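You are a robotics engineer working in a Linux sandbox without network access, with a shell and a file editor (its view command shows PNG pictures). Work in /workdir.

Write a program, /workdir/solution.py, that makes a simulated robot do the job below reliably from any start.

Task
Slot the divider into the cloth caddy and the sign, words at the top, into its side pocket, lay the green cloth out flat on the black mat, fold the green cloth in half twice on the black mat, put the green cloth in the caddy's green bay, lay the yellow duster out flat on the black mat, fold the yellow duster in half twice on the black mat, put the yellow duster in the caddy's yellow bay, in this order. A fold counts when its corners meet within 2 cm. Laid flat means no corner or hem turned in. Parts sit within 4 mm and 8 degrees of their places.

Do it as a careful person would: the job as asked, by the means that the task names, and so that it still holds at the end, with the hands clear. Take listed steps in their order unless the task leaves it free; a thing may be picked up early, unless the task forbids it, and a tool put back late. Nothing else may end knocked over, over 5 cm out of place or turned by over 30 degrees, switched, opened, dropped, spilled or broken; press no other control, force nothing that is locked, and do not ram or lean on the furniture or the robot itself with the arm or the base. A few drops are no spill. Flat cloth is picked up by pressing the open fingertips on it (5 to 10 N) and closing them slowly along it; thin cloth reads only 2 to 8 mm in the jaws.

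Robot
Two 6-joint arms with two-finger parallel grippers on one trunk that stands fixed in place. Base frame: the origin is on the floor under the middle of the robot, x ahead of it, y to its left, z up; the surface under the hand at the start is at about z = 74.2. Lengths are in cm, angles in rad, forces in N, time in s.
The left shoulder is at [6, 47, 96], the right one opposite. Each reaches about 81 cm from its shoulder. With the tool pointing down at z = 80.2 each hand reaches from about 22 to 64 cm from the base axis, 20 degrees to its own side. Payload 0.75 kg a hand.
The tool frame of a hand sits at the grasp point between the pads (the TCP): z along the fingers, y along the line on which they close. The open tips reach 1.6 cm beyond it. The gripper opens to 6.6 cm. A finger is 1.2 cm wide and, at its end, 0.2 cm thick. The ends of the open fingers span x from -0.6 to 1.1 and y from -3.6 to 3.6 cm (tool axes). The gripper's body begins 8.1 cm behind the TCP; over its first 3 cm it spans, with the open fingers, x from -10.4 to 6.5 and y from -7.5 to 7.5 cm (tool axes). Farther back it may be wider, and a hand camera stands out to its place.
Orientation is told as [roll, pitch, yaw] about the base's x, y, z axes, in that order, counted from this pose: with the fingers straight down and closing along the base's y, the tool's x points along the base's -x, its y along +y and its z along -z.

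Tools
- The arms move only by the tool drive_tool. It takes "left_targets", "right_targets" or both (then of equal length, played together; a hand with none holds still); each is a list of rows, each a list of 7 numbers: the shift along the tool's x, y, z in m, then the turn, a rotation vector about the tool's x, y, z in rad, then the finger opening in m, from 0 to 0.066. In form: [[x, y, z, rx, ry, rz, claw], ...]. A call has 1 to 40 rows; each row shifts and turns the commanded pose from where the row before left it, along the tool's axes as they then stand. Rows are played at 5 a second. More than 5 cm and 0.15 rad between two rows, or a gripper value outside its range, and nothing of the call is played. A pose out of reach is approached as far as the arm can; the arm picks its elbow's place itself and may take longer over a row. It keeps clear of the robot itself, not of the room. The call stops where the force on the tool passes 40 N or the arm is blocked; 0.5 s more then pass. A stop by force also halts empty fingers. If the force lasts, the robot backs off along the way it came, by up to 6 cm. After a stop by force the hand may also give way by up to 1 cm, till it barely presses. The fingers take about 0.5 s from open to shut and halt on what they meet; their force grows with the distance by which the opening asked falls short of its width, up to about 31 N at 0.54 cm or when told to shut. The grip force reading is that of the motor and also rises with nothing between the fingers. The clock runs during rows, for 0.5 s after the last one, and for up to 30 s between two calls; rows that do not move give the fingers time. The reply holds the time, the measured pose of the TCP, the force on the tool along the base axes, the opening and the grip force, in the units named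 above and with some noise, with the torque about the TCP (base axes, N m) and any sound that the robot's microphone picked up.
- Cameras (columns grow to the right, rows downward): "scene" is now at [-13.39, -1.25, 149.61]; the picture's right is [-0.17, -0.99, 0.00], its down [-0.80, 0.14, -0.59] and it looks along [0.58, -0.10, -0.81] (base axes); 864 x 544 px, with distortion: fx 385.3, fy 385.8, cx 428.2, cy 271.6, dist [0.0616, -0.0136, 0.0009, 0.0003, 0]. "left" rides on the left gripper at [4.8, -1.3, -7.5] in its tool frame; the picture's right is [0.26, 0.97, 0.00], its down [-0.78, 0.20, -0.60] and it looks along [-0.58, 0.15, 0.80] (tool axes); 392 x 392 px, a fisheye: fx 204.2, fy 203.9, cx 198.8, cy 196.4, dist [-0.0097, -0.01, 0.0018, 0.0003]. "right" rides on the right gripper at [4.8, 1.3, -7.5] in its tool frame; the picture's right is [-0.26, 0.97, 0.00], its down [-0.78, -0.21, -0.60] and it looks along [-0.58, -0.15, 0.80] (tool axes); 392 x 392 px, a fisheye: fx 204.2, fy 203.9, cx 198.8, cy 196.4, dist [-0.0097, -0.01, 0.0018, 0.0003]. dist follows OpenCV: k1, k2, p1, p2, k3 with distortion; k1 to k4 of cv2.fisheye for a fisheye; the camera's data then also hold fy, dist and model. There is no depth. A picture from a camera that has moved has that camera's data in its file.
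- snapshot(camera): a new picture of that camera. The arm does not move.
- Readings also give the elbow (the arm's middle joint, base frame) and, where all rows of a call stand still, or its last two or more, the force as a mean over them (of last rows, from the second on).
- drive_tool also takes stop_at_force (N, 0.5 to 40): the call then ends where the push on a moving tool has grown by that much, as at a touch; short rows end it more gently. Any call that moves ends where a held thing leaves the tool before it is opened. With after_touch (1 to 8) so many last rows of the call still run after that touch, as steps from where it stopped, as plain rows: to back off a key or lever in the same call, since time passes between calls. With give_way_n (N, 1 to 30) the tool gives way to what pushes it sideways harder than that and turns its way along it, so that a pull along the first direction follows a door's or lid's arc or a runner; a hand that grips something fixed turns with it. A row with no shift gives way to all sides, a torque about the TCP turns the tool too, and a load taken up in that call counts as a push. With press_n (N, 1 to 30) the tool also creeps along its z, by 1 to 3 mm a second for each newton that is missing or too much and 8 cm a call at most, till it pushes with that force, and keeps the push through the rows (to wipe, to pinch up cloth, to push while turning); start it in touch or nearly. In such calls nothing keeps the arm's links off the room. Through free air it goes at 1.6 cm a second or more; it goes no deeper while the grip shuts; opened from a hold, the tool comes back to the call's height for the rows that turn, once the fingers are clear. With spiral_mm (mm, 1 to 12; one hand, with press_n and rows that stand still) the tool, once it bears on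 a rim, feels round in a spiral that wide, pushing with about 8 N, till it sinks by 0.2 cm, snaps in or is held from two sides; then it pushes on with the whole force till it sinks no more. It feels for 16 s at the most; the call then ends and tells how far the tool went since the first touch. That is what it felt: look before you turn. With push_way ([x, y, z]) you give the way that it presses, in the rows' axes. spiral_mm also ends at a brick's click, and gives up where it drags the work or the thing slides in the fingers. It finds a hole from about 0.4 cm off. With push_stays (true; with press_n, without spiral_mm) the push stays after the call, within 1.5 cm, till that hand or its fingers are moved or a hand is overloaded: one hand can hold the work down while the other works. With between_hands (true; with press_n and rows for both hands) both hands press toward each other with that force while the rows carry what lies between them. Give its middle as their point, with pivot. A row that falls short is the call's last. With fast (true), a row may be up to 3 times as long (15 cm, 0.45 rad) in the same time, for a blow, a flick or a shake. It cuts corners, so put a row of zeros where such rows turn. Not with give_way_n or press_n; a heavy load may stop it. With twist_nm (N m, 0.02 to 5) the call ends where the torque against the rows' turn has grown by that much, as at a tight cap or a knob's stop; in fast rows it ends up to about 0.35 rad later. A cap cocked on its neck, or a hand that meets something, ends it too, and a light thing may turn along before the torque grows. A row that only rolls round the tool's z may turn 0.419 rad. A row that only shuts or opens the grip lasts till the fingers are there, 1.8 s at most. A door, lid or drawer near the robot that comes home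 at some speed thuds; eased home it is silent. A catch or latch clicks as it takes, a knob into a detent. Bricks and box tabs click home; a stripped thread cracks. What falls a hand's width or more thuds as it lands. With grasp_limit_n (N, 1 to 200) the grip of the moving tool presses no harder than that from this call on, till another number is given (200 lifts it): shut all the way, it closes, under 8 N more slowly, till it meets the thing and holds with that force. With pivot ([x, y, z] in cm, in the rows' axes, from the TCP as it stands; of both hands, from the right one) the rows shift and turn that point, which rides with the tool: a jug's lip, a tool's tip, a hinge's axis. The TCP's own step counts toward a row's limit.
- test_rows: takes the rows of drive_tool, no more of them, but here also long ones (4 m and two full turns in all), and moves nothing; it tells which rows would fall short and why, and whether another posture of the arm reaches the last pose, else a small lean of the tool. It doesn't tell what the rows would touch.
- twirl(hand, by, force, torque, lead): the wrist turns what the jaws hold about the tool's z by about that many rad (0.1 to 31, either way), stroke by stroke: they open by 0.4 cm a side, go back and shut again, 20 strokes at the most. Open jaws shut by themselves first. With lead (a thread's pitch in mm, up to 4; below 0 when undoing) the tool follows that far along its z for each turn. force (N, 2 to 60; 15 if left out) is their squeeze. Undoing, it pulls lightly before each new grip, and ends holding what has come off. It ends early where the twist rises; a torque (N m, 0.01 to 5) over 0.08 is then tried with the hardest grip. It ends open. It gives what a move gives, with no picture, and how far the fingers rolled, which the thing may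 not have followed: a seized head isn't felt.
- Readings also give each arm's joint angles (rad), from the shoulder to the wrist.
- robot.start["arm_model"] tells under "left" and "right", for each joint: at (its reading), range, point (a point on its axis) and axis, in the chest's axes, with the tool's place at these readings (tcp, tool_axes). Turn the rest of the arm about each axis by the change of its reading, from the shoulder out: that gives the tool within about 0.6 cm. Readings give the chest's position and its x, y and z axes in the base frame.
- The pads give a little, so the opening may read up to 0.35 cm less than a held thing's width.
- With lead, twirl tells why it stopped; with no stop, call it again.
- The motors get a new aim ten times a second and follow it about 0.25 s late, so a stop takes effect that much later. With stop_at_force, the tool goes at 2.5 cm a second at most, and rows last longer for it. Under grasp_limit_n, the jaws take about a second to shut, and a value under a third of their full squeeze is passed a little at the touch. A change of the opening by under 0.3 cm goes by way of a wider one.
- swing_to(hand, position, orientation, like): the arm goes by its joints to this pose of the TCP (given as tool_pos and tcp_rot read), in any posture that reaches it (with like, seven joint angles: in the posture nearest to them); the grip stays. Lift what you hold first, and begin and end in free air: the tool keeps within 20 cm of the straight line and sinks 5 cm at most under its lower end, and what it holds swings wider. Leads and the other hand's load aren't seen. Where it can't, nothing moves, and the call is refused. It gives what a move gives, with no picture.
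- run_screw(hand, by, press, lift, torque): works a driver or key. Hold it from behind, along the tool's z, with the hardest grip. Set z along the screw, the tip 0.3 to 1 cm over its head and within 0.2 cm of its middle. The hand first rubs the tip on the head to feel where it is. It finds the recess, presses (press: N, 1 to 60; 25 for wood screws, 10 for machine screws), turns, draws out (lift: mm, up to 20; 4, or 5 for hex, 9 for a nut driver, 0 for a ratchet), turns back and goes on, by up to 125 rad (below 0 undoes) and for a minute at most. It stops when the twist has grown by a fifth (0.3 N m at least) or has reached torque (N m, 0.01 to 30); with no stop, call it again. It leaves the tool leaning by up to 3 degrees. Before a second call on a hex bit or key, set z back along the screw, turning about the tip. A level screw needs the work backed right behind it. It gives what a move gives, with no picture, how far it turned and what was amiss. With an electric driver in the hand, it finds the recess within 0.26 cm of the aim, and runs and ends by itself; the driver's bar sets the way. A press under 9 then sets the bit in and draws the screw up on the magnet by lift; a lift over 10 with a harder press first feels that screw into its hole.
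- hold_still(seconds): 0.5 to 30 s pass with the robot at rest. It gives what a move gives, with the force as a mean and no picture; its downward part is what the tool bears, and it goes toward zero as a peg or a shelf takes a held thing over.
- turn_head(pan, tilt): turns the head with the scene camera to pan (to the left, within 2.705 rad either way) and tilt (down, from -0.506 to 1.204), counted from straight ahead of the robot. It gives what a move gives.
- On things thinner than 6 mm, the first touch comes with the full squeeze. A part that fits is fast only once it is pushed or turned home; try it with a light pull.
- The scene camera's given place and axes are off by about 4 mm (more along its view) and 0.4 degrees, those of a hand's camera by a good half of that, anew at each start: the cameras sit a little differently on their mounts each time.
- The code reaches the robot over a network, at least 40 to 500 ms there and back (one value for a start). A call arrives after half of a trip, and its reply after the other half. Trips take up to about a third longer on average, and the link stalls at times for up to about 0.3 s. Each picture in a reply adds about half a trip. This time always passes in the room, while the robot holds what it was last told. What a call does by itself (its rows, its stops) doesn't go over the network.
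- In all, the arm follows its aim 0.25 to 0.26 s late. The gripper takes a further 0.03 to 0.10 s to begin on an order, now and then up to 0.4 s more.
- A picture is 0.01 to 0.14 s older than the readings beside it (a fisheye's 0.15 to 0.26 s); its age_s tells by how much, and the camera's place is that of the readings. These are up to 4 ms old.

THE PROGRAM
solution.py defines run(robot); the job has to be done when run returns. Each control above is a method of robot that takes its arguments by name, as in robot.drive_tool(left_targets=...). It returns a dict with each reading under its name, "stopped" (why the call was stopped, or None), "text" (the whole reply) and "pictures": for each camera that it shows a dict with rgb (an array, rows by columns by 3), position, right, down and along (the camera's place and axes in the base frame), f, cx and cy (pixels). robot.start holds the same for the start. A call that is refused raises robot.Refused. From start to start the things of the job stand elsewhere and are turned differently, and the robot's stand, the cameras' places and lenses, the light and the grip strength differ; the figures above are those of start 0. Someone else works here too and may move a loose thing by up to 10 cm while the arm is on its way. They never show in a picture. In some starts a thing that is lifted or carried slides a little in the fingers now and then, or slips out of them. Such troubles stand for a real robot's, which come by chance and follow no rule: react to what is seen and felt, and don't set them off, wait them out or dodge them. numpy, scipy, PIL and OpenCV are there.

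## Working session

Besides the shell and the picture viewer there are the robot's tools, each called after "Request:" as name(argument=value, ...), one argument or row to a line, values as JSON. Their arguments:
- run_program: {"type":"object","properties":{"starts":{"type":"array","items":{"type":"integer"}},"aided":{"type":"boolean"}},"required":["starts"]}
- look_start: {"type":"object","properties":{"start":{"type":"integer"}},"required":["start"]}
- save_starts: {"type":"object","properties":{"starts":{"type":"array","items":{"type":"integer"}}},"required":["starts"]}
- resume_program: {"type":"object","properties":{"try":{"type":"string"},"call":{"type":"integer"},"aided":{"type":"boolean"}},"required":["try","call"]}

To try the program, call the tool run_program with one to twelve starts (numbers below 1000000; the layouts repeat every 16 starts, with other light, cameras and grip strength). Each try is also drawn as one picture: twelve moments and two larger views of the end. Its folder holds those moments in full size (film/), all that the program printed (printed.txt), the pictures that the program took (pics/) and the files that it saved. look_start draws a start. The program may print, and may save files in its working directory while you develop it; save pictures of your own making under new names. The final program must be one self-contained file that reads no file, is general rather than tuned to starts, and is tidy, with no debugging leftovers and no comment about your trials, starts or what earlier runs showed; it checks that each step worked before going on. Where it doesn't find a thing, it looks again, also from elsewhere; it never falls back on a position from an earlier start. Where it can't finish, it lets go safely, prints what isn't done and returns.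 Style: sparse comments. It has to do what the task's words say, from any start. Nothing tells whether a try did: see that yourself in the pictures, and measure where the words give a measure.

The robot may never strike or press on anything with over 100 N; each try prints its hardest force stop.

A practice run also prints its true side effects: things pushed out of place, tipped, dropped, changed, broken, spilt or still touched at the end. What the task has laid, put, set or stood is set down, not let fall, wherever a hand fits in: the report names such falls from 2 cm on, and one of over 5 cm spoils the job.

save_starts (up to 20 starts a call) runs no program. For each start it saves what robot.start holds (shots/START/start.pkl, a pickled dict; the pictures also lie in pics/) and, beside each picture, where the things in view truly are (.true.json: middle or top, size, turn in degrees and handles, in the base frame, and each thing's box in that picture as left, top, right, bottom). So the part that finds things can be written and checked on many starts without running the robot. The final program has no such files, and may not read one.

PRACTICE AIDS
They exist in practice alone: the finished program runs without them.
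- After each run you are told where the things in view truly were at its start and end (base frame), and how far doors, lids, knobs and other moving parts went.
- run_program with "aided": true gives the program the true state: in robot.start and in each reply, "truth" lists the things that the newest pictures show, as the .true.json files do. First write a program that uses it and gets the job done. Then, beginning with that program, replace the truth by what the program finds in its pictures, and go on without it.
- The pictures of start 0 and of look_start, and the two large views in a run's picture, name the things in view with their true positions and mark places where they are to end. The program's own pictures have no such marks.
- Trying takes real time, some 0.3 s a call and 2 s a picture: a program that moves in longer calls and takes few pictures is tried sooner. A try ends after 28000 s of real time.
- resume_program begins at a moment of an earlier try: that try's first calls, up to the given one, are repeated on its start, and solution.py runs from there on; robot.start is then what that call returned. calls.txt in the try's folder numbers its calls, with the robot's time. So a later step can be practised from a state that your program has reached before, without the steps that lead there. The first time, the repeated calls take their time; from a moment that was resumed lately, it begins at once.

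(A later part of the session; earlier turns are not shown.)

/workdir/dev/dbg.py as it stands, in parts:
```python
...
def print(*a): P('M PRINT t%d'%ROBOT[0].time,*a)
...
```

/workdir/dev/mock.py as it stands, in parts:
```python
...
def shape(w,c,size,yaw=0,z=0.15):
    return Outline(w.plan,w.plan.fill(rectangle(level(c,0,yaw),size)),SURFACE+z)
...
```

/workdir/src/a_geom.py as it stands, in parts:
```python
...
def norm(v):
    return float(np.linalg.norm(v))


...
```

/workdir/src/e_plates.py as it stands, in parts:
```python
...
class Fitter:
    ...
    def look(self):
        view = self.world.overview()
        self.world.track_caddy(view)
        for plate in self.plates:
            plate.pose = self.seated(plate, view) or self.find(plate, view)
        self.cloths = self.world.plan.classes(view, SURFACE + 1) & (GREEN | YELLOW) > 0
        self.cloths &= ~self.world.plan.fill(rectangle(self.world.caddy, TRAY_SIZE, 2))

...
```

```bash
cd /workdir; python - <<'E'
import glob,cv2,numpy as np,os,re
def m(fs,cols,S,out):
    rows=-(-len(fs)//cols); o=np.zeros((rows*S,cols*S,3),np.uint8)
    for k,f in enumerate(fs):
        im=cv2.imread(f); s=S/max(im.shape[:2]); im=cv2.resize(im,None,fx=s,fy=s,interpolation=cv2.INTER_AREA)[:S,:S].copy()
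        cv2.putText(im,f.split('start')[1][:3]+' '+os.path.basename(f)[1:5],(2,12),0,0.42,(255,0,255),1)
        o[k//cols*S:k//cols*S+im.shape[0],k%cols*S:k%cols*S+im.shape[1]]=im
    cv2.imwrite(out,o)
a=[f for f in sorted(glob.glob('runs/096_start124/d*look.png')) if int(os.path.basename(f)[1:5])>=447]
b=[f for f in sorted(glob.glob('runs/096_start131/d*look.png')) if int(os.path.basename(f)[1:5])>=289]
m(a+b,9,198,'v/a.png')
E
sed -n '/LOOK 509/,$p' runs/096_start124/log.txt | sed -E 's/\(the readings.*//' | cut -c1-170 | grep -v locate | head -70
```

```text
LOOK 509 t 988.8 wall 2287 held [] area 0.34 (0.35, [[37.5, 6.3, 74.5], [47.7, -5.0, 74.7], [41.2, 14.4, 75.2], [31.4, -9.3, 77.1]]) apart [28.7, 8.0]
   nip 11.0 [0.37] [32.6]
   pinched left 0.37 at [33.35 -7.49] [0.29 0.21 0.32] [ 0.3  0.8 11.7] 1005.7
   > draw_out 517
   ! 525 1014.8 ['left hand out of reach, approached as far as the arm can: row 1 (row 1: the arm is stretched; short by 4.8 cm and 0.14 rad)'] 
LOOK 531 t 1022.6 wall 2343 held ['left'] area 0.62 (0.61, [[30.7, 17.8, 74.3], [41.2, -2.8, 75.3], [47.0, 8.2, 75.3], [37.9, 31.7, 76.7]]) apart [0.5, 8.0]
   nip 11.0 [0.51] [23.7]
   pinched right 0.51 at [43.63  2.1 ] [-0.54  0.47  0.39] [-4.8 -4.2 10.4] 1036.9
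   > spread 540
   ! 541 1039.8 ['stopped in row 6 (right hand): the force on the tool passed its limit at 40 N 
M PRINT t1039 green cloth: stopped in row 6 (right hand): the force on the tool passed its limit at 40 N 
   > carry_on 541
   ! 542 1041.2 ['stopped in row 4 (right hand): the force on the tool passed its limit at 40 N 
   ! 543 1042.6 ['stopped in row 4 (right hand): the force on the tool passed its limit at 40 N 
LOOK 547 t 1055.8 wall 2405 held [] area 0.47 (0.48, [[30.9, 17.0, 74.3], [38.8, -4.6, 74.5], [50.3, 16.9, 74.3], [39.3, 31.6, 74.3]]) apart [15.3, 12.1]
   nip 11.0 [0.0] [25.8]
   pinched left 0.0 at [31.3  15.79] [0.33 0.1  0.27] [ 1.8 -1.5 11. ] 1068.6
M PRINT t1068 green cloth: it slipped
   > carry_on 554
LOOK 558 t 1073.7 wall 2433 held [] area 0.49 (0.5, [[30.6, 16.5, 74.3], [38.5, -4.8, 74.5], [50.6, 16.8, 74.3], [36.3, 31.3, 74.3]]) apart [16.5, 12.8]
   nip 11.0 [0.29, 0.44] [33.2, 19.6]
   pinched left 0.29 at [49.89 16.07] [-0.12 -0.08 -0.04] [-3.   3.6 13.8] 1088.2
   pinched right 0.44 at [39.47 -3.64] [-0.58  0.49  0.37] [ 0.   2.4 12.1] 1088.2
   > spread 568
   ! 569 1091.3 ['stopped in row 5 (right hand): the force on the tool passed its limit at 40 N 
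M PRINT t1091 green cloth: stopped in row 5 (right hand): the force on the tool passed its limit at 40 N 
   > carry_on 569
   ! 570 1093.0 ['stopped in row 5 (right hand): the force on the tool passed its limit at 48 N 
   ! 571 1094.5 ['stopped in row 4 (left hand): the force on the tool passed its limit at 40 N 
LOOK 575 t 1107.0 wall 2488 held [] area 0.48 (0.5, [[30.0, 15.2, 74.3], [38.8, -5.7, 74.5], [44.9, 18.7, 76.9], [35.3, 30.3, 74.3]]) apart [17.8, 7.5]
   nip 11.0 [0.44, 0.31] [33.1, 33.0]
   pinched left 0.44 at [48.53 14.91] [0.02 0.02 0.17] [-3.9  2.6  9.7] 1123.1
   pinched right 0.31 at [40.16 -4.25] [-0.24  0.51  0.41] [-0.6  0.  13.1] 1123.1
   > spread 585
   ! 586 1125.7 ['stopped in row 5 (right hand): the force on the tool passed its limit at 40 N 
M PRINT t1125 green cloth: stopped in row 5 (right hand): the force on the tool passed its limit at 40 N 
   > carry_on 586
   ! 587 1127.0 ['stopped in row 3 (right hand): the force on the tool passed its limit at 56 N 
   ! 588 1128.2 ['stopped in row 3 (right hand): the force on the tool passed its limit at 54 N 
LOOK 592 t 1140.4 wall 2545 held [] area 0.43 (0.44, [[30.4, 15.0, 74.3], [38.6, -5.7, 74.5], [45.3, 16.4, 78.0], [43.4, 25.3, 74.3]]) apart [19.5, 10.7]
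   nip 11.0 [0.0] [26.5]
   pinched left 0.0 at [30.62 13.8 ] [0.09 0.06 0.23] [ 0.5 -0.4  8.3] 1160.9
M PRINT t1160 green cloth: it slipped
   > carry_on 600
LOOK 604 t 1166.3 wall 2585 held [] area 0.43 (0.44, [[29.8, 14.4, 74.3], [38.8, -5.8, 74.5], [44.1, 17.3, 78.0], [40.4, 25.9, 74.3]]) apart [19.5, 11.5]
   nip 11.0 [0.42] [32.9]
   pinched left 0.42 at [47.89 14.27] [-0.14  0.04  0.19] [-3.8  2.3 10.6] 1180.0
   > draw_out 611
   ! 612 1183.7 ['stopped in row 10 (left hand): the force on the tool passed its limit at 40 N 
M PRINT t1183 green cloth: stopped in row 10 (left hand): the force on the tool passed its limit at 40 N 
   > carry_on 612
   > draw_out 613
   ! 614 1186.6 ['stopped in row 7 (left hand): the force on the tool passed its limit at 40 N 
   ! 616 1189.3 ['stopped in row 5 (left hand): the force on the tool passed its limit at 40 N 
   ! 617 1190.8 ['stopped in row 5 (left hand): the force on the tool passed its limit at 40 N 
LOOK 621 t 1202.7 wall 2655 held [] area 0.4 (0.39, [[29.9, 14.7, 74.3], [43.2, -2.2, 74.5], [38.9, 2.5, 79.8], [51.4, 11.3, 74.5]]) apart [23.4, 11.6]
   nip 11.0 [0.68] [23.2]
   pinched left 0.68 at [41.89 18.47] [-0.28 -0.68  0.25] [-0.8 -1.8 11.9] 1222.2
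   > draw_out 630
   ! 631 1227.4 ['stopped in row 12 (left hand): the force on the tool passed its limit at 40 N 
M PRINT t1227 green cloth: stopped in row 12 (left hand): the force on the tool passed its limit at 40 N 
   > carry_on 631
   > draw_out 632
   ! 633 1230.6 ['stopped in row 8 (left hand): the arm was blocked; the commanded pose is now the measured one'] 
LOOK 640 t 1243.5 wall 2729 held [] area 0.29 (0.26, [[43.0, 2.7, 77.3], [34.4, -2.2, 75.0], [36.9, -1.4, 74.5], [49.1, -2.7, 75.3]]) apart [32.1, 8.9]
   ! 648 1257.2 ['stopped in row 9 (left hand): the held thing left the tool; the commanded pose is now the measured one'] 
   nip 11.0 [0.26] [33.2]
   pinched left 0.26 at [35.35 -3.01] [0.64 0.95 0.07] [ 3.3 -6.7 13.2] 1260.6
   > draw_out 651
   ! 652 1263.8 ['stopped in row 8 (left hand): the force on the tool passed its limit at 40 N 
```

View /workdir/v/a.png

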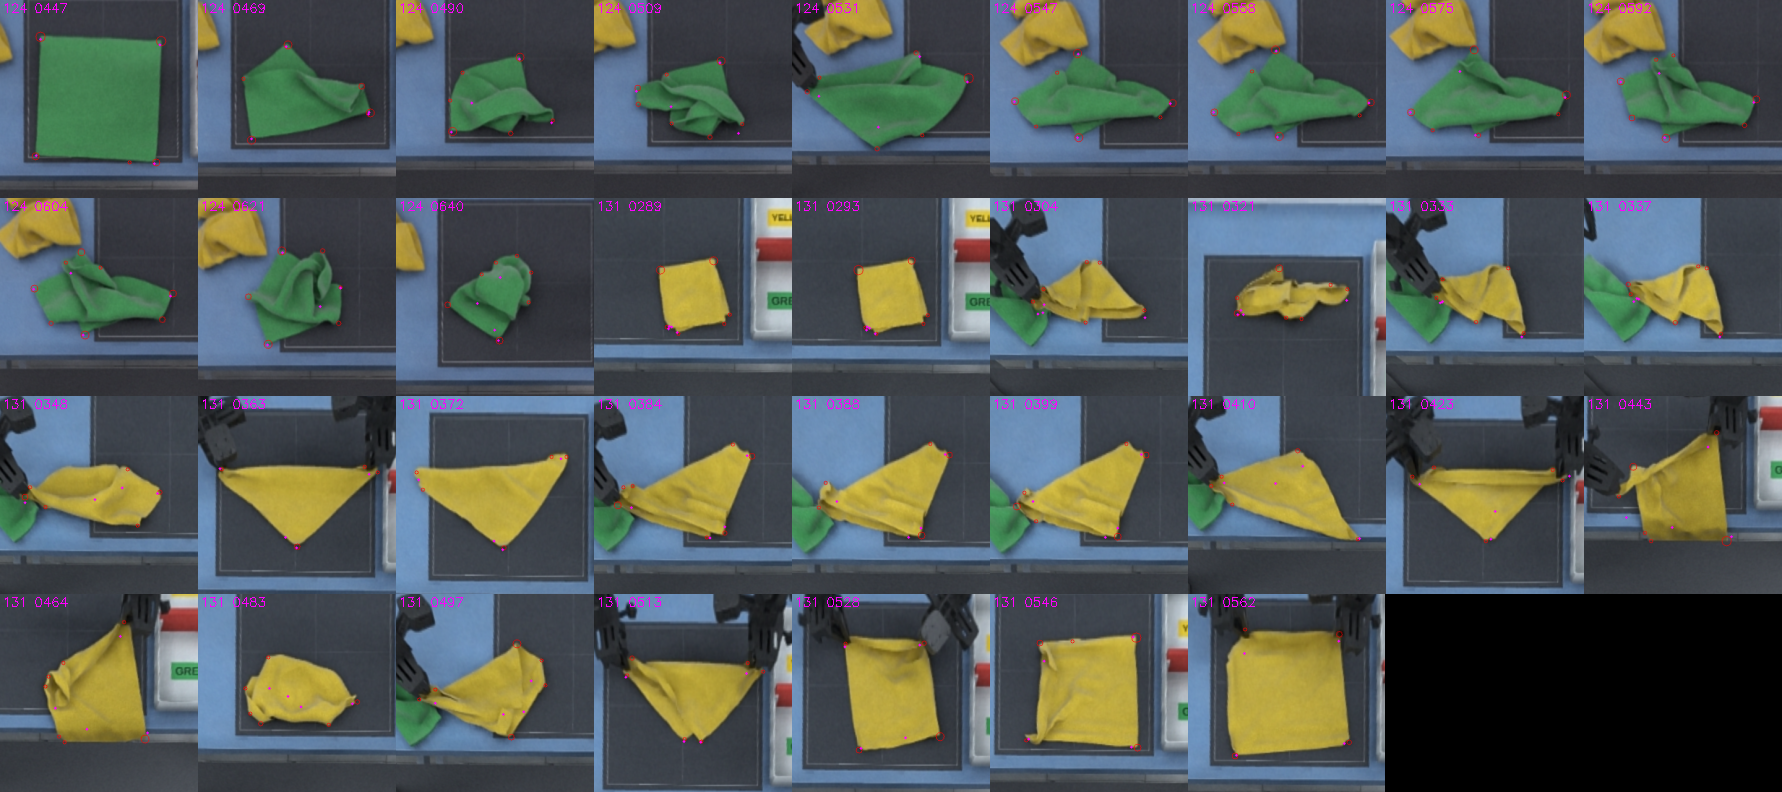

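```bash
cd /workdir; cat > dev/y4.py <<'E'
import glob,json,numpy as np,sys
np.set_printoptions(precision=1,suppress=True,linewidth=200)
for colour in 'gy':
  out=[]
  for d in sorted(glob.glob('runs/08[689]_*')+glob.glob('runs/096_*')+sum([glob.glob(f'runs/{r}_*') for r in sys.argv[1:]],[])):
    try: R=[json.loads(l) for l in open(d+'/rec.jsonl')]
    except Exception: continue
    R=[r for r in R if r['colour']==colour and r.get('c') and r['tag'] in('flat','flat0','flat1','f1','f2','stow')]
    for i in range(1,len(R)-1):
        f,a,b=R[i-1:i+2]
        if a['tag']=='f1' and b['tag']=='f2':
            c=np.array(a['c']); e=np.array(b['c'])
            k=np.argsort(-c[:,1]); L=sorted(k[:2],key=lambda i:c[i,2]); Rr=sorted(k[2:],key=lambda i:c[i,2])
            if max(np.linalg.norm(e[i,:2]-e[j,:2]) for i in range(4) for j in range(4))>8: continue
            u=c[L].mean(0)[:2]-c[Rr].mean(0)[:2]; u/=np.linalg.norm(u); A=np.array([[u[1],-u[0]],u])
            o1=[A@(c[p[0]]-c[p[1]])[:2] for p in (L,Rr)]; o1[1][1]*=-1
            o2=[(e[p[0]]-e[p[1]])[:2] for p in (L,Rr)]
            s=R[i+2] if i+2<len(R) and R[i+2]['tag']=='stow' else None
            o3=[(np.array(s['c'])[p[0]]-np.array(s['c'])[p[1]])[:2] for p in (L,Rr)] if s else None
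            out.append((np.mean(o1,0),np.mean(o2,0),d[5:],o1,o2,(e[L].mean(0)-e[Rr].mean(0))[:2],o3,a['box'],a.get('X')))
  out.sort(key=lambda r:r[0][0])
  print(colour,len(out))
  if colour=='g':
    for r in out: print(r[2].replace('_start',' '),'f1 in-out',r[0],'f2',r[1],'L',r[4][0],'R',r[4][1],'L-R',r[5],'stow',None if r[6] is None else np.mean(r[6],0),np.array(r[7]))
  x=np.array([r[0] for r in out]); y=np.array([r[1] for r in out]); print(np.round(np.corrcoef(np.c_[x,y].T),2).tolist(), y.mean(0), y.std(0), np.mean([r[5] for r in out],0), np.std([r[5] for r in out],0))
E
python dev/y4.py
```

```text
g 51
088 110 f1 in-out [-1.9  0.2] f2 [0.  2.3] L [-0.6  2. ] R [0.6 2.7] L-R [-0.2  2. ] stow [0.5 1.7] [15.7 28.1]
088 106 f1 in-out [-1.5  0.2] f2 [-0.5  1.8] L [-2.1  0.6] R [1.1 2.9] L-R [2.6 2.4] stow None [15.9 28.7]
088 108 f1 in-out [-1.   0.1] f2 [-1.2  0.4] L [-0.7  1.2] R [-1.7 -0.4] L-R [-1.1 -3.1] stow [-2.5  0.3] [15.9 28.8]
086 96 f1 in-out [-0.8 -0.1] f2 [-1.2  0.1] L [-2.7 -1.3] R [0.3 1.5] L-R [-0.7  1. ] stow [-1.3 -0.1] [15.7 29.2]
088 102 f1 in-out [-0.7  0. ] f2 [-1.1 -0.8] L [-1.4 -0.5] R [-0.8 -1.1] L-R [-1.  -1.7] stow [-0.7 -1.4] [15.3 28.9]
088 106 f1 in-out [-0.7  0.6] f2 [0.5 1.6] L [0.3 5.1] R [ 0.8 -1.9] L-R [ 0.5 -0.6] stow [-0.2  1.6] [16.2 28.3]
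088 100 f1 in-out [-0.7  0.2] f2 [-1.  -0.3] L [-0.2  1.1] R [-1.7 -1.7] L-R [-0.5  0.3] stow [-1.3 -0.7] [15.8 28.3]
089 118 f1 in-out [-0.5 -0.1] f2 [-1.4 -1.1] L [-1.3 -0.2] R [-1.6 -2. ] L-R [-2.  -2.5] stow None [15.6 28.6]
088 100 f1 in-out [-0.3  0.2] f2 [-1.2 -0.9] L [-2.  -1.2] R [-0.4 -0.7] L-R [0.9 0.8] stow [-1.6 -1.2] [15.  28.6]
086 90 f1 in-out [-0.2  0. ] f2 [-1.  -0.4] L [-0.3  0. ] R [-1.6 -0.9] L-R [-0.4 -0.1] stow [-1.3 -0.8] [15.  28.8]
089 114 f1 in-out [-0.2 -0.2] f2 [-1.1 -0.4] L [-1.   0.1] R [-1.3 -1. ] L-R [-0.4 -1.8] stow None [15.6 28.6]
086 94 f1 in-out [-0.2  0. ] f2 [-1.7 -1.5] L [-1.9 -1.3] R [-1.5 -1.7] L-R [1.  0.5] stow [-1.6 -1.7] [15.5 28.3]
088 104 f1 in-out [0.  0.3] f2 [-0.4 -0.3] L [ 0.6 -2.2] R [-1.3  1.7] L-R [-2.  -0.6] stow [0.2 0. ] [16.  28.1]
086 96 f1 in-out [0.  0.2] f2 [-1.  -1.1] L [-0.9 -0.7] R [-1.1 -1.5] L-R [1.1 0.8] stow [-1.7 -1. ] [15.  28.3]
089 122 f1 in-out [0.1 0.1] f2 [-1.8 -1.6] L [-2.6 -1.8] R [-1.1 -1.5] L-R [-1.1 -0.6] stow None [15.1 28.3]
089 119 f1 in-out [0.1 0.2] f2 [-1.7 -2.1] L [-1.3 -0.9] R [-2.1 -3.2] L-R [-0.1 -1.8] stow None [15.7 28.4]
089 122 f1 in-out [0.2 0.1] f2 [-1.7 -1.6] L [-1.7 -1.3] R [-1.6 -2. ] L-R [0.5 0.4] stow None [15.4 28.2]
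086 94 f1 in-out [0.2 0. ] f2 [-2.  -1.8] L [-2.5 -1.4] R [-1.5 -2.2] L-R [1.1 0.5] stow [-2.  -2.2] [15.1 27.9]
096 128 f1 in-out [ 0.2 -0. ] f2 [-0.7 -0.9] L [-1.  -1.1] R [-0.3 -0.7] L-R [-1.8 -2. ] stow None [15.2 28.4]
086 88 f1 in-out [0.2 0.1] f2 [-1.5 -1.2] L [-1.4 -1.1] R [-1.5 -1.3] L-R [0.3 0.3] stow [-1.9 -1.2] [15.1 28.2]
096 128 f1 in-out [0.2 0.1] f2 [-1.2 -1.5] L [-1.9 -1.3] R [-0.5 -1.6] L-R [-0.8  0.3] stow None [15.1 28.5]
086 88 f1 in-out [0.2 0.1] f2 [-1.8 -1.6] L [-2.2 -2.1] R [-1.5 -1.1] L-R [0.8 1.3] stow [-0.7 -2.7] [15.1 28.2]
086 96 f1 in-out [0.2 0.1] f2 [-1.7 -1.5] L [-2.1 -1. ] R [-1.2 -2. ] L-R [1.5 1.3] stow [-1.8 -2.1] [15.  28.1]
086 88 f1 in-out [ 0.2 -0.1] f2 [-1.1 -1.1] L [-0.9 -0.9] R [-1.3 -1.3] L-R [0.1 0.7] stow [-1.9 -1.3] [15.1 28.4]
089 114 f1 in-out [0.3 0.2] f2 [-1.5 -1.9] L [-1.  -0.8] R [-2. -3.] L-R [-0.6  1.5] stow [-1.3 -1.5] [14.9 28.1]
096 132 f1 in-out [0.3 0.1] f2 [-1.4 -1.4] L [-2.4 -2. ] R [-0.4 -0.8] L-R [-1.9 -1.1] stow None [15.6 28.2]
089 115 f1 in-out [0.3 0.1] f2 [-1.5 -1.7] L [-1.9 -1.6] R [-1.1 -1.7] L-R [ 0.7 -0. ] stow [-1.8 -1. ] [14.9 28. ]
096 124 f1 in-out [0.3 0.1] f2 [-1.3 -1.4] L [-1.4 -1.5] R [-1.2 -1.4] L-R [ 0.3 -0.2] stow None [15.5 28.1]
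096 132 f1 in-out [0.3 0.3] f2 [-1.  -1.2] L [-1.6 -1.6] R [-0.5 -0.8] L-R [0.3 0.4] stow None [14.7 28.5]
089 120 f1 in-out [0.4 0.2] f2 [-1.5 -2. ] L [-1.9 -2.5] R [-1.2 -1.5] L-R [-1.6  0.1] stow None [14.7 28.5]
096 134 f1 in-out [0.4 0.1] f2 [-1.3 -1.2] L [-1.3 -1.3] R [-1.4 -1.1] L-R [-0.8 -0.1] stow [-2.  -1.8] [15.2 28.1]
089 118 f1 in-out [0.4 0. ] f2 [-1.4 -1.6] L [-2.  -1.5] R [-0.8 -1.7] L-R [-0.6 -0.5] stow [-2.1 -1.2] [15.4 28.5]
089 113 f1 in-out [0.4 0.1] f2 [-1.6 -1.7] L [-2.1 -1.9] R [-1.2 -1.5] L-R [-1.3 -1.7] stow None [15.5 28.1]
089 121 f1 in-out [0.4 0.2] f2 [-1.3 -1.4] L [-2.2 -2.2] R [-0.5 -0.6] L-R [ 0.4 -0.5] stow None [15.3 28.2]
089 113 f1 in-out [0.4 0.3] f2 [-1.3 -1.3] L [-1.2 -0.6] R [-1.4 -2. ] L-R [-1.2 -0.2] stow None [14.8 28.6]
096 132 f1 in-out [ 0.4 -0. ] f2 [-1.7 -2. ] L [-2.3 -2.5] R [-1.2 -1.5] L-R [-1.7 -0.3] stow None [15.3 28.4]
089 116 f1 in-out [0.4 0.3] f2 [-1.5 -1.6] L [-1.6 -2.1] R [-1.5 -1.1] L-R [0.1 1.1] stow None [15.4 28.3]
086 86 f1 in-out [0.4 0. ] f2 [-1.8 -1.2] L [-2.  -1.6] R [-1.6 -0.7] L-R [0.4 0.9] stow [-2.  -1.8] [15.2 28.3]
096 126 f1 in-out [ 0.4 -0. ] f2 [-1.3 -1.4] L [-1.5 -1.3] R [-1.1 -1.6] L-R [-1.2 -0.5] stow None [15.  28.4]
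086 86 f1 in-out [0.4 0.1] f2 [-1.4 -1.8] L [-1.6 -1.9] R [-1.3 -1.8] L-R [0.3 1.6] stow [-1.8 -2.5] [15.1 28. ]
086 86 f1 in-out [0.4 0.2] f2 [-1.5 -1.5] L [-1.4 -1.8] R [-1.6 -1.2] L-R [ 0.  -0.4] stow [-2.  -1.8] [15.3 28. ]
096 130 f1 in-out [ 0.4 -0. ] f2 [-1.4 -1.6] L [-1.5 -1.9] R [-1.3 -1.2] L-R [0.4 0.4] stow [-2.2 -1.6] [15.1 28.1]
089 116 f1 in-out [0.4 0.2] f2 [-1.9 -2. ] L [-1.2 -0.9] R [-2.7 -3. ] L-R [-0.2  0. ] stow None [14.9 28.4]
096 126 f1 in-out [0.5 0.3] f2 [-1.9 -2. ] L [-1.5 -1. ] R [-2.3 -3. ] L-R [0.6 1.2] stow None [15.  28.2]
096 128 f1 in-out [0.5 0.1] f2 [-2.1 -1.5] L [-3.  -2.4] R [-1.1 -0.6] L-R [-1.1 -0.2] stow None [14.8 28.2]
089 117 f1 in-out [0.5 0. ] f2 [-1.  -0.8] L [-1.8 -1.3] R [-0.2 -0.4] L-R [-0.5 -1.3] stow None [16.  27.8]
096 124 f1 in-out [0.5 0.2] f2 [-1.3 -1.5] L [-1.3 -1.4] R [-1.3 -1.6] L-R [-0.9  0.2] stow None [15.6 28. ]
096 126 f1 in-out [0.5 0.1] f2 [-1.5 -1.3] L [-1.2 -1.5] R [-1.7 -1.1] L-R [-0.4 -0.7] stow None [15.  28.2]
089 121 f1 in-out [0.7 0.2] f2 [-1.2 -0.9] L [-1.5 -0.7] R [-0.8 -1.1] L-R [1.  0.7] stow [-1.3 -0.8] [15.1 28. ]
096 132 f1 in-out [0.7 0.2] f2 [-1.3 -1.4] L [-1.4 -0.8] R [-1.2 -2. ] L-R [0.7 2. ] stow None [14.9 28.3]
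086 94 f1 in-out [0.7 0.3] f2 [-1.3 -1.8] L [-2.1 -1.6] R [-0.6 -2. ] L-R [0.9 0.1] stow [-1.6 -1.9] [15.3 28.3]
[[1.0, 0.03, -0.57, -0.85], [0.03, 1.0, 0.33, 0.18], [-0.57, 0.33, 1.0, 0.83], [-0.85, 0.18, 0.83, 1.0]] [-1.3 -1.1] [0.5 0.9] [-0.2  0. ] [1.  1.2]
y 33
[[1.0, 0.15, 0.01, -0.72], [0.15, 1.0, -0.71, -0.19], [0.01, -0.71, 1.0, 0.43], [-0.72, -0.19, 0.43, 1.0]] [-0.5 -0.5] [0.9 1. ] [0.3 0.5] [1.1 1.5]
```

```bash
cd /workdir; grep -n "share" dev/old/src_0630/i_fold.py dev/old/src_0740/i_fold.py dev/old/src_0910/i_fold.py dev/old/src_0440/i_fold.py | grep -v "for share\|, share" | cut -c1-220; cat > dev/y5.py <<'E'
import glob,json,numpy as np,sys
np.set_printoptions(precision=1,suppress=True,linewidth=200)
for d in sorted(glob.glob('runs/08[689]_*')+glob.glob('runs/096_*')+sum([glob.glob(f'runs/{r}_*') for r in sys.argv[1:]],[])):
    try: R=[json.loads(l) for l in open(d+'/rec.jsonl')]
    except Exception: continue
    R=[r for r in R if r['colour']=='g' and r.get('c') and r['tag'] in('flat','flat0','flat1','f1','f2','stow')]
    for i in range(1,len(R)):
        a=R[i]
        if a['tag']=='f1':
            c=np.array(a['c'])
            k=np.argsort(-c[:,1]); L=sorted(k[:2],key=lambda i:c[i,2]); Rr=sorted(k[2:],key=lambda i:c[i,2])
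            b=R[i+1] if i+1<len(R) and R[i+1]['tag']=='f2' else None
            xy=None if b is None else round(max(np.linalg.norm(np.subtract(p,q)[:2]) for p in b['c'] for q in b['c']),1)
            if d[5:8] in('086','088'): print(d[5:].replace('_start',' '),a.get('X'),'in-out x',np.array([(c[p[0]]-c[p[1]])[0] for p in (L,Rr)]),'dz',np.array([(c[p[1]]-c[p[0]])[2] for p in (L,Rr)]),np.array(a['box']),a.get('fill'),'XY',xy)
E
python dev/y5.py
```

```text
dev/old/src_0630/i_fold.py:31:        share = 0.5 - 2.7 * self.thickness / self.side
dev/old/src_0630/i_fold.py:32:        left, right = near_left + share * (far_left - near_left), near_right + share * (far_right - near_right)
dev/old/src_0630/i_fold.py:93:        turning = [level(lifted.pos + share ** 2 * (frames[0].pos - lifted.pos), lifted.pos[2], start.yaw - share * (np.pi / 2 + start.yaw))
dev/old/src_0740/i_fold.py:32:        share = 0.5 - X.shift1 / self.side
dev/old/src_0740/i_fold.py:33:        left, right = near_left + share * (far_left - near_left), near_right + share * (far_right - near_right)
dev/old/src_0740/i_fold.py:97:        turning = [level(lifted.pos + share ** 2 * (frames[0].pos - lifted.pos), lifted.pos[2], start.yaw - share * (np.pi / 2 + start.yaw))
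dev/old/src_0910/i_fold.py:32:        share = 0.5 - (0.3 + 0.7 * self.thickness) / self.side
dev/old/src_0910/i_fold.py:33:        left, right = near_left + share * (far_left - near_left), near_right + share * (far_right - near_right)
dev/old/src_0910/i_fold.py:97:        turning = [level(lifted.pos + share ** 2 * (frames[0].pos - lifted.pos), lifted.pos[2], start.yaw - share * (np.pi / 2 + start.yaw))
dev/old/src_0440/i_fold.py:31:        share = 0.5 - 2.7 * self.thickness / self.side
dev/old/src_0440/i_fold.py:32:        left, right = near_left + share * (far_left - near_left), near_right + share * (far_right - near_right)
dev/old/src_0440/i_fold.py:92:        turning = [level(lifted.pos + share ** 2 * (frames[0].pos - lifted.pos), lifted.pos[2], start.yaw - share * (np.pi / 2 + start.yaw))
086 86 {'inset': 2.0, 'farforce': 24, 'force': 19, 'tow': 14.5, 'smooth': 0} in-out x [0.6 0.2] dz [0.7 0.9] [15.3 28. ] None XY 2.4
086 86 {'inset': 1.2, 'farforce': 15, 'force': 19, 'tow': 7.5, 'smooth': 0} in-out x [0.5 0.3] dz [0.6 0.7] [15.1 28. ] None XY 3.8
086 86 {'inset': 2.0, 'farforce': 15, 'force': 24, 'tow': 11, 'smooth': 0} in-out x [0.3 0.5] dz [0.5 0.4] [15.2 28.3] None XY 3.0
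086 88 {'inset': 1.2, 'farforce': 15, 'force': 24, 'tow': 11, 'smooth': 1} in-out x [ 0.5 -0.1] dz [0.4 0.6] [15.1 28.2] None XY 4.0
086 88 {'inset': 2.0, 'farforce': 15, 'force': 19, 'tow': 14.5, 'smooth': 1} in-out x [0.2 0.2] dz [1.  0.5] [15.1 28.2] None XY 2.3
086 88 {'inset': 1.2, 'farforce': 24, 'force': 24, 'tow': 7.5, 'smooth': 0} in-out x [-0.1  0.5] dz [1.5 1.4] [15.2 28.3] None XY 25.2
086 88 {'inset': 1.2, 'farforce': 24, 'force': 24, 'tow': 7.5, 'smooth': 0} in-out x [0.4 0.1] dz [1.1 0.5] [15.1 28.4] None XY 2.2
086 90 {'inset': 2.0, 'farforce': 15, 'force': 24, 'tow': 7.5, 'smooth': 0} in-out x [-2.  -2.2] dz [0.1 0.4] [16.3 28.2] None XY None
086 90 {'inset': 2.0, 'farforce': 15, 'force': 24, 'tow': 7.5, 'smooth': 0} in-out x [-2.7  0.6] dz [0.8 0.9] [16.4 29. ] None XY None
086 90 {'inset': 2.0, 'farforce': 15, 'force': 24, 'tow': 7.5, 'smooth': 0} in-out x [0.1 0.4] dz [1.  0.9] [15.5 28.3] None XY 27.7
086 90 {'inset': 2.0, 'farforce': 15, 'force': 24, 'tow': 7.5, 'smooth': 0} in-out x [-1.   0.5] dz [0.1 0.3] [15.  28.8] None XY 1.8
086 94 {'inset': 2.0, 'farforce': 24, 'force': 24, 'tow': 11, 'smooth': 1} in-out x [0.1 0.3] dz [0.6 1. ] [15.1 27.9] None XY 3.9
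086 94 {'inset': 1.2, 'farforce': 15, 'force': 24, 'tow': 14.5, 'smooth': 1} in-out x [ 0.3 -0.7] dz [0.5 0.8] [15.5 28.3] None XY 3.4
086 94 {'inset': 2.0, 'farforce': 15, 'force': 19, 'tow': 7.5, 'smooth': 1} in-out x [1.  0.5] dz [0.3 0.9] [15.3 28.3] None XY 2.9
086 96 {'inset': 1.2, 'farforce': 15, 'force': 19, 'tow': 7.5, 'smooth': 0} in-out x [0.2 0.3] dz [0.6 0.9] [15.  28.1] None XY 4.3
086 96 {'inset': 2.0, 'farforce': 15, 'force': 24, 'tow': 11, 'smooth': 0} in-out x [ 0.6 -2.2] dz [0.8 0.7] [15.7 29.2] None XY 3.0
086 96 {'inset': 1.2, 'farforce': 24, 'force': 19, 'tow': 14.5, 'smooth': 1} in-out x [-0.1  0.2] dz [1.4 0.5] [15.  28.3] None XY 2.8
086 96 {'inset': 2.0, 'farforce': 24, 'force': 24, 'tow': 7.5, 'smooth': 1} in-out x [-2.1 -1.5] dz [0.2 0.7] [16.2 28.7] None XY None
088 100 {'shift1': 1.45, 'open1': 4.0, 'force1': 15, 'inset': 2.6, 'force': 24, 'farforce': 24, 'ridge': 0, 'rforce': 10, 'off': 0, 'tcant': 0.5, 'ecant': 0.3, 'touch': 0.55, 'tow': 0, 'aside': 0.25} in-out x [-1.7  0.4] dz [0.1 0.8] [15.8 28.3] None XY 2.4
088 100 {'shift1': 1.45, 'open1': 4.0, 'force1': 21, 'inset': 2.6, 'force': 24, 'farforce': 24, 'ridge': 0, 'rforce': 18, 'off': 2.5, 'tcant': 0.5, 'ecant': 0.3, 'touch': 0.3, 'tow': 0, 'aside': 0.25} in-out x [ 0.3 -1. ] dz [0.4 0.6] [15.  28.6] None XY 2.8
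088 102 {'shift1': 1.45, 'open1': 3.0, 'force1': 21, 'inset': 2.6, 'force': 24, 'farforce': 24, 'ridge': 0, 'rforce': 18, 'off': 2.5, 'tcant': -0.3, 'ecant': 0.3, 'touch': 0.55, 'tow': 0, 'aside': 0.25} in-out x [-1.  -0.4] dz [0.6 0.7] [15.3 28.9] None XY 3.3
088 102 {'shift1': 1.45, 'open1': 4.0, 'force1': 15, 'inset': 2.6, 'force': 24, 'farforce': 24, 'ridge': 0, 'rforce': 10, 'off': 0, 'tcant': 0.5, 'ecant': -0.1, 'touch': 0.3, 'tow': 0, 'aside': 0.25} in-out x [-1.7 -2.4] dz [0.9 0.8] [16.5 28.5] None XY None
088 102 {'shift1': 1.45, 'open1': 4.0, 'force1': 15, 'inset': 2.6, 'force': 24, 'farforce': 24, 'ridge': 0, 'rforce': 10, 'off': 0, 'tcant': 0.5, 'ecant': -0.1, 'touch': 0.3, 'tow': 0, 'aside': 0.25} in-out x [-1.9 -2.3] dz [0.2 0.6] [16.8 29. ] None XY None
088 104 {'shift1': 1.45, 'open1': 3.0, 'force1': 15, 'inset': 2.6, 'force': 24, 'farforce': 24, 'ridge': 0, 'rforce': 10, 'off': 0, 'tcant': -0.3, 'ecant': -0.1, 'touch': 0.55, 'tow': 0, 'aside': 0.25} in-out x [-0.7 -4.7] dz [0.6 0.3] [16.4 28.9] None XY None
088 104 {'shift1': 1.45, 'open1': 3.0, 'force1': 15, 'inset': 2.6, 'force': 24, 'farforce': 24, 'ridge': 0, 'rforce': 10, 'off': 0, 'tcant': -0.3, 'ecant': -0.1, 'touch': 0.55, 'tow': 0, 'aside': 0.25} in-out x [-25.5  25.6] dz [0.5 0.2] [27.5 28.1] None XY None
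088 104 {'shift1': 1.45, 'open1': 3.0, 'force1': 15, 'inset': 2.6, 'force': 24, 'farforce': 24, 'ridge': 0, 'rforce': 10, 'off': 0, 'tcant': -0.3, 'ecant': -0.1, 'touch': 0.55, 'tow': 0, 'aside': 0.25} in-out x [-2.5 -2.4] dz [1.3 0.7] [16.3 28.2] None XY None
088 104 {'shift1': 1.45, 'open1': 3.0, 'force1': 15, 'inset': 2.6, 'force': 24, 'farforce': 24, 'ridge': 0, 'rforce': 10, 'off': 0, 'tcant': -0.3, 'ecant': -0.1, 'touch': 0.55, 'tow': 0, 'aside': 0.25} in-out x [ 2.3 -2.2] dz [0.  0.9] [16.  28.1] None XY 3.2
088 106 {'shift1': 1.45, 'open1': 4.0, 'force1': 21, 'inset': 2.6, 'force': 24, 'farforce': 24, 'ridge': 0, 'rforce': 18, 'off': 2.5, 'tcant': 0.5, 'ecant': 0.3, 'touch': 0.3, 'tow': 0, 'aside': 0.25} in-out x [-1.2 -1.7] dz [1.1 1.3] [15.9 28.7] None XY 5.5
088 106 {'shift1': 1.45, 'open1': 4.0, 'force1': 21, 'inset': 2.6, 'force': 24, 'farforce': 24, 'ridge': 0, 'rforce': 18, 'off': 2.5, 'tcant': 0.5, 'ecant': 0.3, 'touch': 0.3, 'tow': 0, 'aside': 0.25} in-out x [-3.2  1.9] dz [1.1 0. ] [16.2 28.3] None XY 5.1
088 106 {'shift1': 1.45, 'open1': 3.0, 'force1': 15, 'inset': 2.6, 'force': 24, 'farforce': 24, 'ridge': 0, 'rforce': 10, 'off': 0, 'tcant': -0.3, 'ecant': 0.3, 'touch': 0.3, 'tow': 0, 'aside': 0.25} in-out x [-1.3 -2.6] dz [0.8 0.6] [16.7 28.4] None XY None
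088 106 {'shift1': 1.45, 'open1': 3.0, 'force1': 15, 'inset': 2.6, 'force': 24, 'farforce': 24, 'ridge': 0, 'rforce': 10, 'off': 0, 'tcant': -0.3, 'ecant': 0.3, 'touch': 0.3, 'tow': 0, 'aside': 0.25} in-out x [-3.7 -2.5] dz [0.5 0.9] [16.1 28.3] None XY None
088 108 {'shift1': 1.45, 'open1': 4.0, 'force1': 15, 'inset': 2.6, 'force': 24, 'farforce': 24, 'ridge': 0, 'rforce': 10, 'off': 0, 'tcant': 0.5, 'ecant': -0.1, 'touch': 0.3, 'tow': 0, 'aside': 0.25} in-out x [-2. -2.] dz [0.4 1.1] [17.  28.1] None XY None
088 108 {'shift1': 1.45, 'open1': 4.0, 'force1': 15, 'inset': 2.6, 'force': 24, 'farforce': 24, 'ridge': 0, 'rforce': 10, 'off': 0, 'tcant': 0.5, 'ecant': -0.1, 'touch': 0.3, 'tow': 0, 'aside': 0.25} in-out x [-2.2  0.1] dz [0.9 1. ] [15.9 28.8] None XY 4.2
088 108 {'shift1': 1.45, 'open1': 4.0, 'force1': 21, 'inset': 2.6, 'force': 24, 'farforce': 24, 'ridge': 0, 'rforce': 18, 'off': 2.5, 'tcant': 0.5, 'ecant': -0.1, 'touch': 0.55, 'tow': 0, 'aside': 0.25} in-out x [ 2.1 -2.5] dz [0.  0.5] [16.4 28.3] None XY None
088 108 {'shift1': 1.45, 'open1': 4.0, 'force1': 21, 'inset': 2.6, 'force': 24, 'farforce': 24, 'ridge': 0, 'rforce': 18, 'off': 2.5, 'tcant': 0.5, 'ecant': -0.1, 'touch': 0.55, 'tow': 0, 'aside': 0.25} in-out x [-2.  -2.5] dz [0.6 1. ] [16.7 28.3] None XY None
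088 110 {'shift1': 1.45, 'open1': 3.0, 'force1': 21, 'inset': 2.6, 'force': 24, 'farforce': 24, 'ridge': 0, 'rforce': 18, 'off': 2.5, 'tcant': -0.3, 'ecant': -0.1, 'touch': 0.3, 'tow': 0, 'aside': 0.25} in-out x [-2.4 -1.4] dz [0.5 1.4] [15.7 28.1] None XY 4.4
088 110 {'shift1': 1.45, 'open1': 4.0, 'force1': 15, 'inset': 2.6, 'force': 24, 'farforce': 24, 'ridge': 0, 'rforce': 10, 'off': 0, 'tcant': 0.5, 'ecant': 0.3, 'touch': 0.55, 'tow': 0, 'aside': 0.25} in-out x [-2.5 -1.8] dz [1.  1.2] [16.5 28.1] None XY None
088 110 {'shift1': 1.45, 'open1': 4.0, 'force1': 15, 'inset': 2.6, 'force': 24, 'farforce': 24, 'ridge': 0, 'rforce': 10, 'off': 0, 'tcant': 0.5, 'ecant': 0.3, 'touch': 0.55, 'tow': 0, 'aside': 0.25} in-out x [-2.1 -2.5] dz [0.4 0.6] [16.4 28. ] None XY None
088 110 {'shift1': 1.45, 'open1': 4.0, 'force1': 15, 'inset': 2.6, 'force': 24, 'farforce': 24, 'ridge': 0, 'rforce': 10, 'off': 0, 'tcant': 0.5, 'ecant': 0.3, 'touch': 0.55, 'tow': 0, 'aside': 0.25} in-out x [-2.5 -2.2] dz [1.1 0.7] [16.6 28. ] None XY None
```

```bash
cd /workdir; cat dev/x17.py | head -40; for c in g y; do echo == $c; grep -h "^M $c f2h\|^M $c stow" runs/08[6-9]_*/log.txt runs/09*/log.txt | sed -E 's/\[ */[/g; s/ +\]/]/g' | python -c "
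import sys,re
R=[]
for l in sys.stdin:
    m=re.search(r'(f2h|stow).*XY ([\d.]+).*box \[([\d.]+) +([\d.]+)\] ?([\d.]*)',l)
    if m: R.append((m[1],round(float(m[3])+float(m[4]),2),float(m[2]),m[5]))
for t in('f2h','stow'): print(t,' '.join('%s:%s%s'%(r[1],r[2],'/'+r[3][1:4] if r[3] else '') for r in sorted(R) if r[0]==t))
"; done
```

```text
import sys,glob,pickle,re,json
exec(''.join(open(f).read() for f in sorted(glob.glob('src/[a-f]_*.py'))))
np.set_printoptions(precision=1,suppress=True,linewidth=220,floatmode='fixed',sign=' ')
out=[]
for d in sorted(glob.glob('runs/08[3-9]_start*')):
    try: R=[json.loads(l) for l in open(d+'/rec.jsonl')]
    except: continue
    for i,r in enumerate(R):
        if r['tag']!='f1' or r['c'] is None: continue
        g=glob.glob(d+'/h%03d_look.pkl'%r['n'])
        if not g: continue
        dd,c,colour=pickle.load(open(g[0],'rb'))
        v=View.__new__(View); v.__dict__.update(dd); th=0.3 if colour==GREEN else 0.15; z=SURFACE+0.15+th
        plan=Plan(c.mean(0)[:2]-[8,20],c.mean(0)[:2]+[24,20],0.25)
        found=blobs(morph(sample(cloth_share(v,colour),v.project(at(plan.xy,z)),np.nan)>0.45,cv2.MORPH_CLOSE,1),700)
        if not found: continue
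        o=Outline(plan,ndi.binary_fill_holes(found[0]),z)
        pairs=min((((0,1),(2,3)),((0,3),(1,2))),key=lambda p:sum(norm(c[a]-c[b]) for a,b in p))
        e=max(norm((c[a]-c[b])[:2]) for a,b in pairs); e3=max(norm(c[a]-c[b]) for a,b in pairs)
        box=cv2.boxPoints(cv2.minAreaRect(o.points.astype(np.float32))); s,l=sorted(cv2.minAreaRect(o.points.astype(np.float32))[1])
        box=box[np.argsort(box[:,0])]
        nxt=[q for q in R[i+1:i+9] if q['tag'] in('f2','f1','nip1')][:1]
        sp=np.nan
        if nxt and nxt[0]['tag']=='f2' and nxt[0]['c']: q=np.array(nxt[0]['c'])[:,:2]; sp=max(norm(a-b) for a in q for b in q)
        if e<5 and l<31 and s<18: out.append((r['colour'],d[5:8]+d[14:],r['n'],e,e3,s,l,o.area/s/l,-o.inside(box)[:2].min(),-o.inside(box)[2:].min(),sp))
for col in 'gy':
    for o in sorted([o for o in out if o[0]==col],key=lambda o:o[3]): print('%s %s %d e %.1f 3d %.1f box %.1f %.1f fill %.3f near %.1f far %.1f -> %.1f'%o)
== g
f2h 29.8:2.4 30.0:2.8 30.1:1.8 30.2:2.2 30.2:2.3 30.2:2.6 30.2:2.9 30.2:5.1 30.24:2.5/.96 30.3:2.8 30.32:2.6/.96 30.35:2.6/.95 30.4:2.4 30.4:2.9 30.4:3.1 30.4:3.5 30.46:2.1/.96 30.5:2.7/.96 30.5:3.4 30.6:2.9 30.6:3.0 30.69:2.3/.94 30.71:2.3/.94 30.78:3.1/.93 30.9:2.7 30.9:4.4 31.0:2.7 31.0:3.2 31.1:2.7 31.1:2.9 31.1:3.2 31.1:3.6 31.1:3.9 31.1:4.3 31.14:3.9/.92 31.2:3.0 31.2:3.3 31.2:3.8 31.3:3.2 31.3:3.6 31.3:4.0 31.3:4.3 31.4:3.9 31.4:4.0 31.4:4.1 31.4:4.8 31.41:4.1/.92 31.5:3.8 31.6:4.2 31.6:4.9 31.6:5.5 31.7:5.2 31.74:3.8/.91 31.8:5.5 31.9:4.1/.91 31.9:5.1 32.0:3.0 32.0:5.5 32.3:4.5 32.4:4.7 32.5:4.0 32.6:4.3 32.6:5.1 32.8:5.3 34.0:5.5
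stow 30.5:2.1 30.5:2.8 30.5:3.1 31.0:2.9 31.0:3.1 31.0:3.6 31.01:3.3/.93 31.2:3.4 31.2:4.5 31.33:3.4/.92 31.4:3.8 31.4:4.0 31.5:2.8 31.7:3.2 31.7:3.2 31.8:4.3 31.9:5.5 32.2:3.3 32.2:4.0 32.3:4.6 32.3:5.7 32.4:3.9 32.4:4.5 32.5:4.2 32.5:4.5 32.6:4.3 32.6:4.8 32.8:5.0 33.3:5.4 33.7:5.5 33.8:3.9 38.7:16.4
== y
f2h 28.2:0.7 28.3:0.7 28.3:1.1 28.7:1.5 28.7:2.0 28.75:2.1/.98 28.81:1.8/.96 29.0:1.9 29.0:2.4 29.0:3.0 29.33:2.6/.93 29.4:2.9 29.45:3.5/.93 29.46:2.5/.95 29.6:2.3 29.6:2.9 29.6:3.1 29.6:3.1 29.6:3.9 29.7:2.5 29.7:2.6 29.7:3.2 29.77:2.4/.93 29.8:2.3 29.9:2.7 29.9:2.8 30.0:2.6 30.0:4.1 30.1:3.6 30.3:3.5 30.3:3.6 30.4:3.7 30.5:3.3 30.5:3.6 30.6:4.2 30.6:4.4 30.7:3.4 30.7:4.2 30.8:3.4 30.8:4.8 30.8:5.4 30.9:5.2 31.2:3.6 31.4:5.9 31.5:7.4 31.52:5.4/.89 31.6:6.8 31.9:3.7 32.6:7.3
stow 28.12:1.3/.98 28.6:3.0 28.8:1.1 28.9:3.5 29.8:3.2 29.9:3.5 29.9:3.9 29.9:5.9 30.3:5.1 30.7:6.4 30.8:5.2 31.6:2.5 31.7:13.5 31.76:4.3/.86 31.9:6.1 32.7:7.2 34.7:11.6 36.1:11.3 37.7:13.8 37.8:9.9 38.1:15.4 38.9:12.0
```

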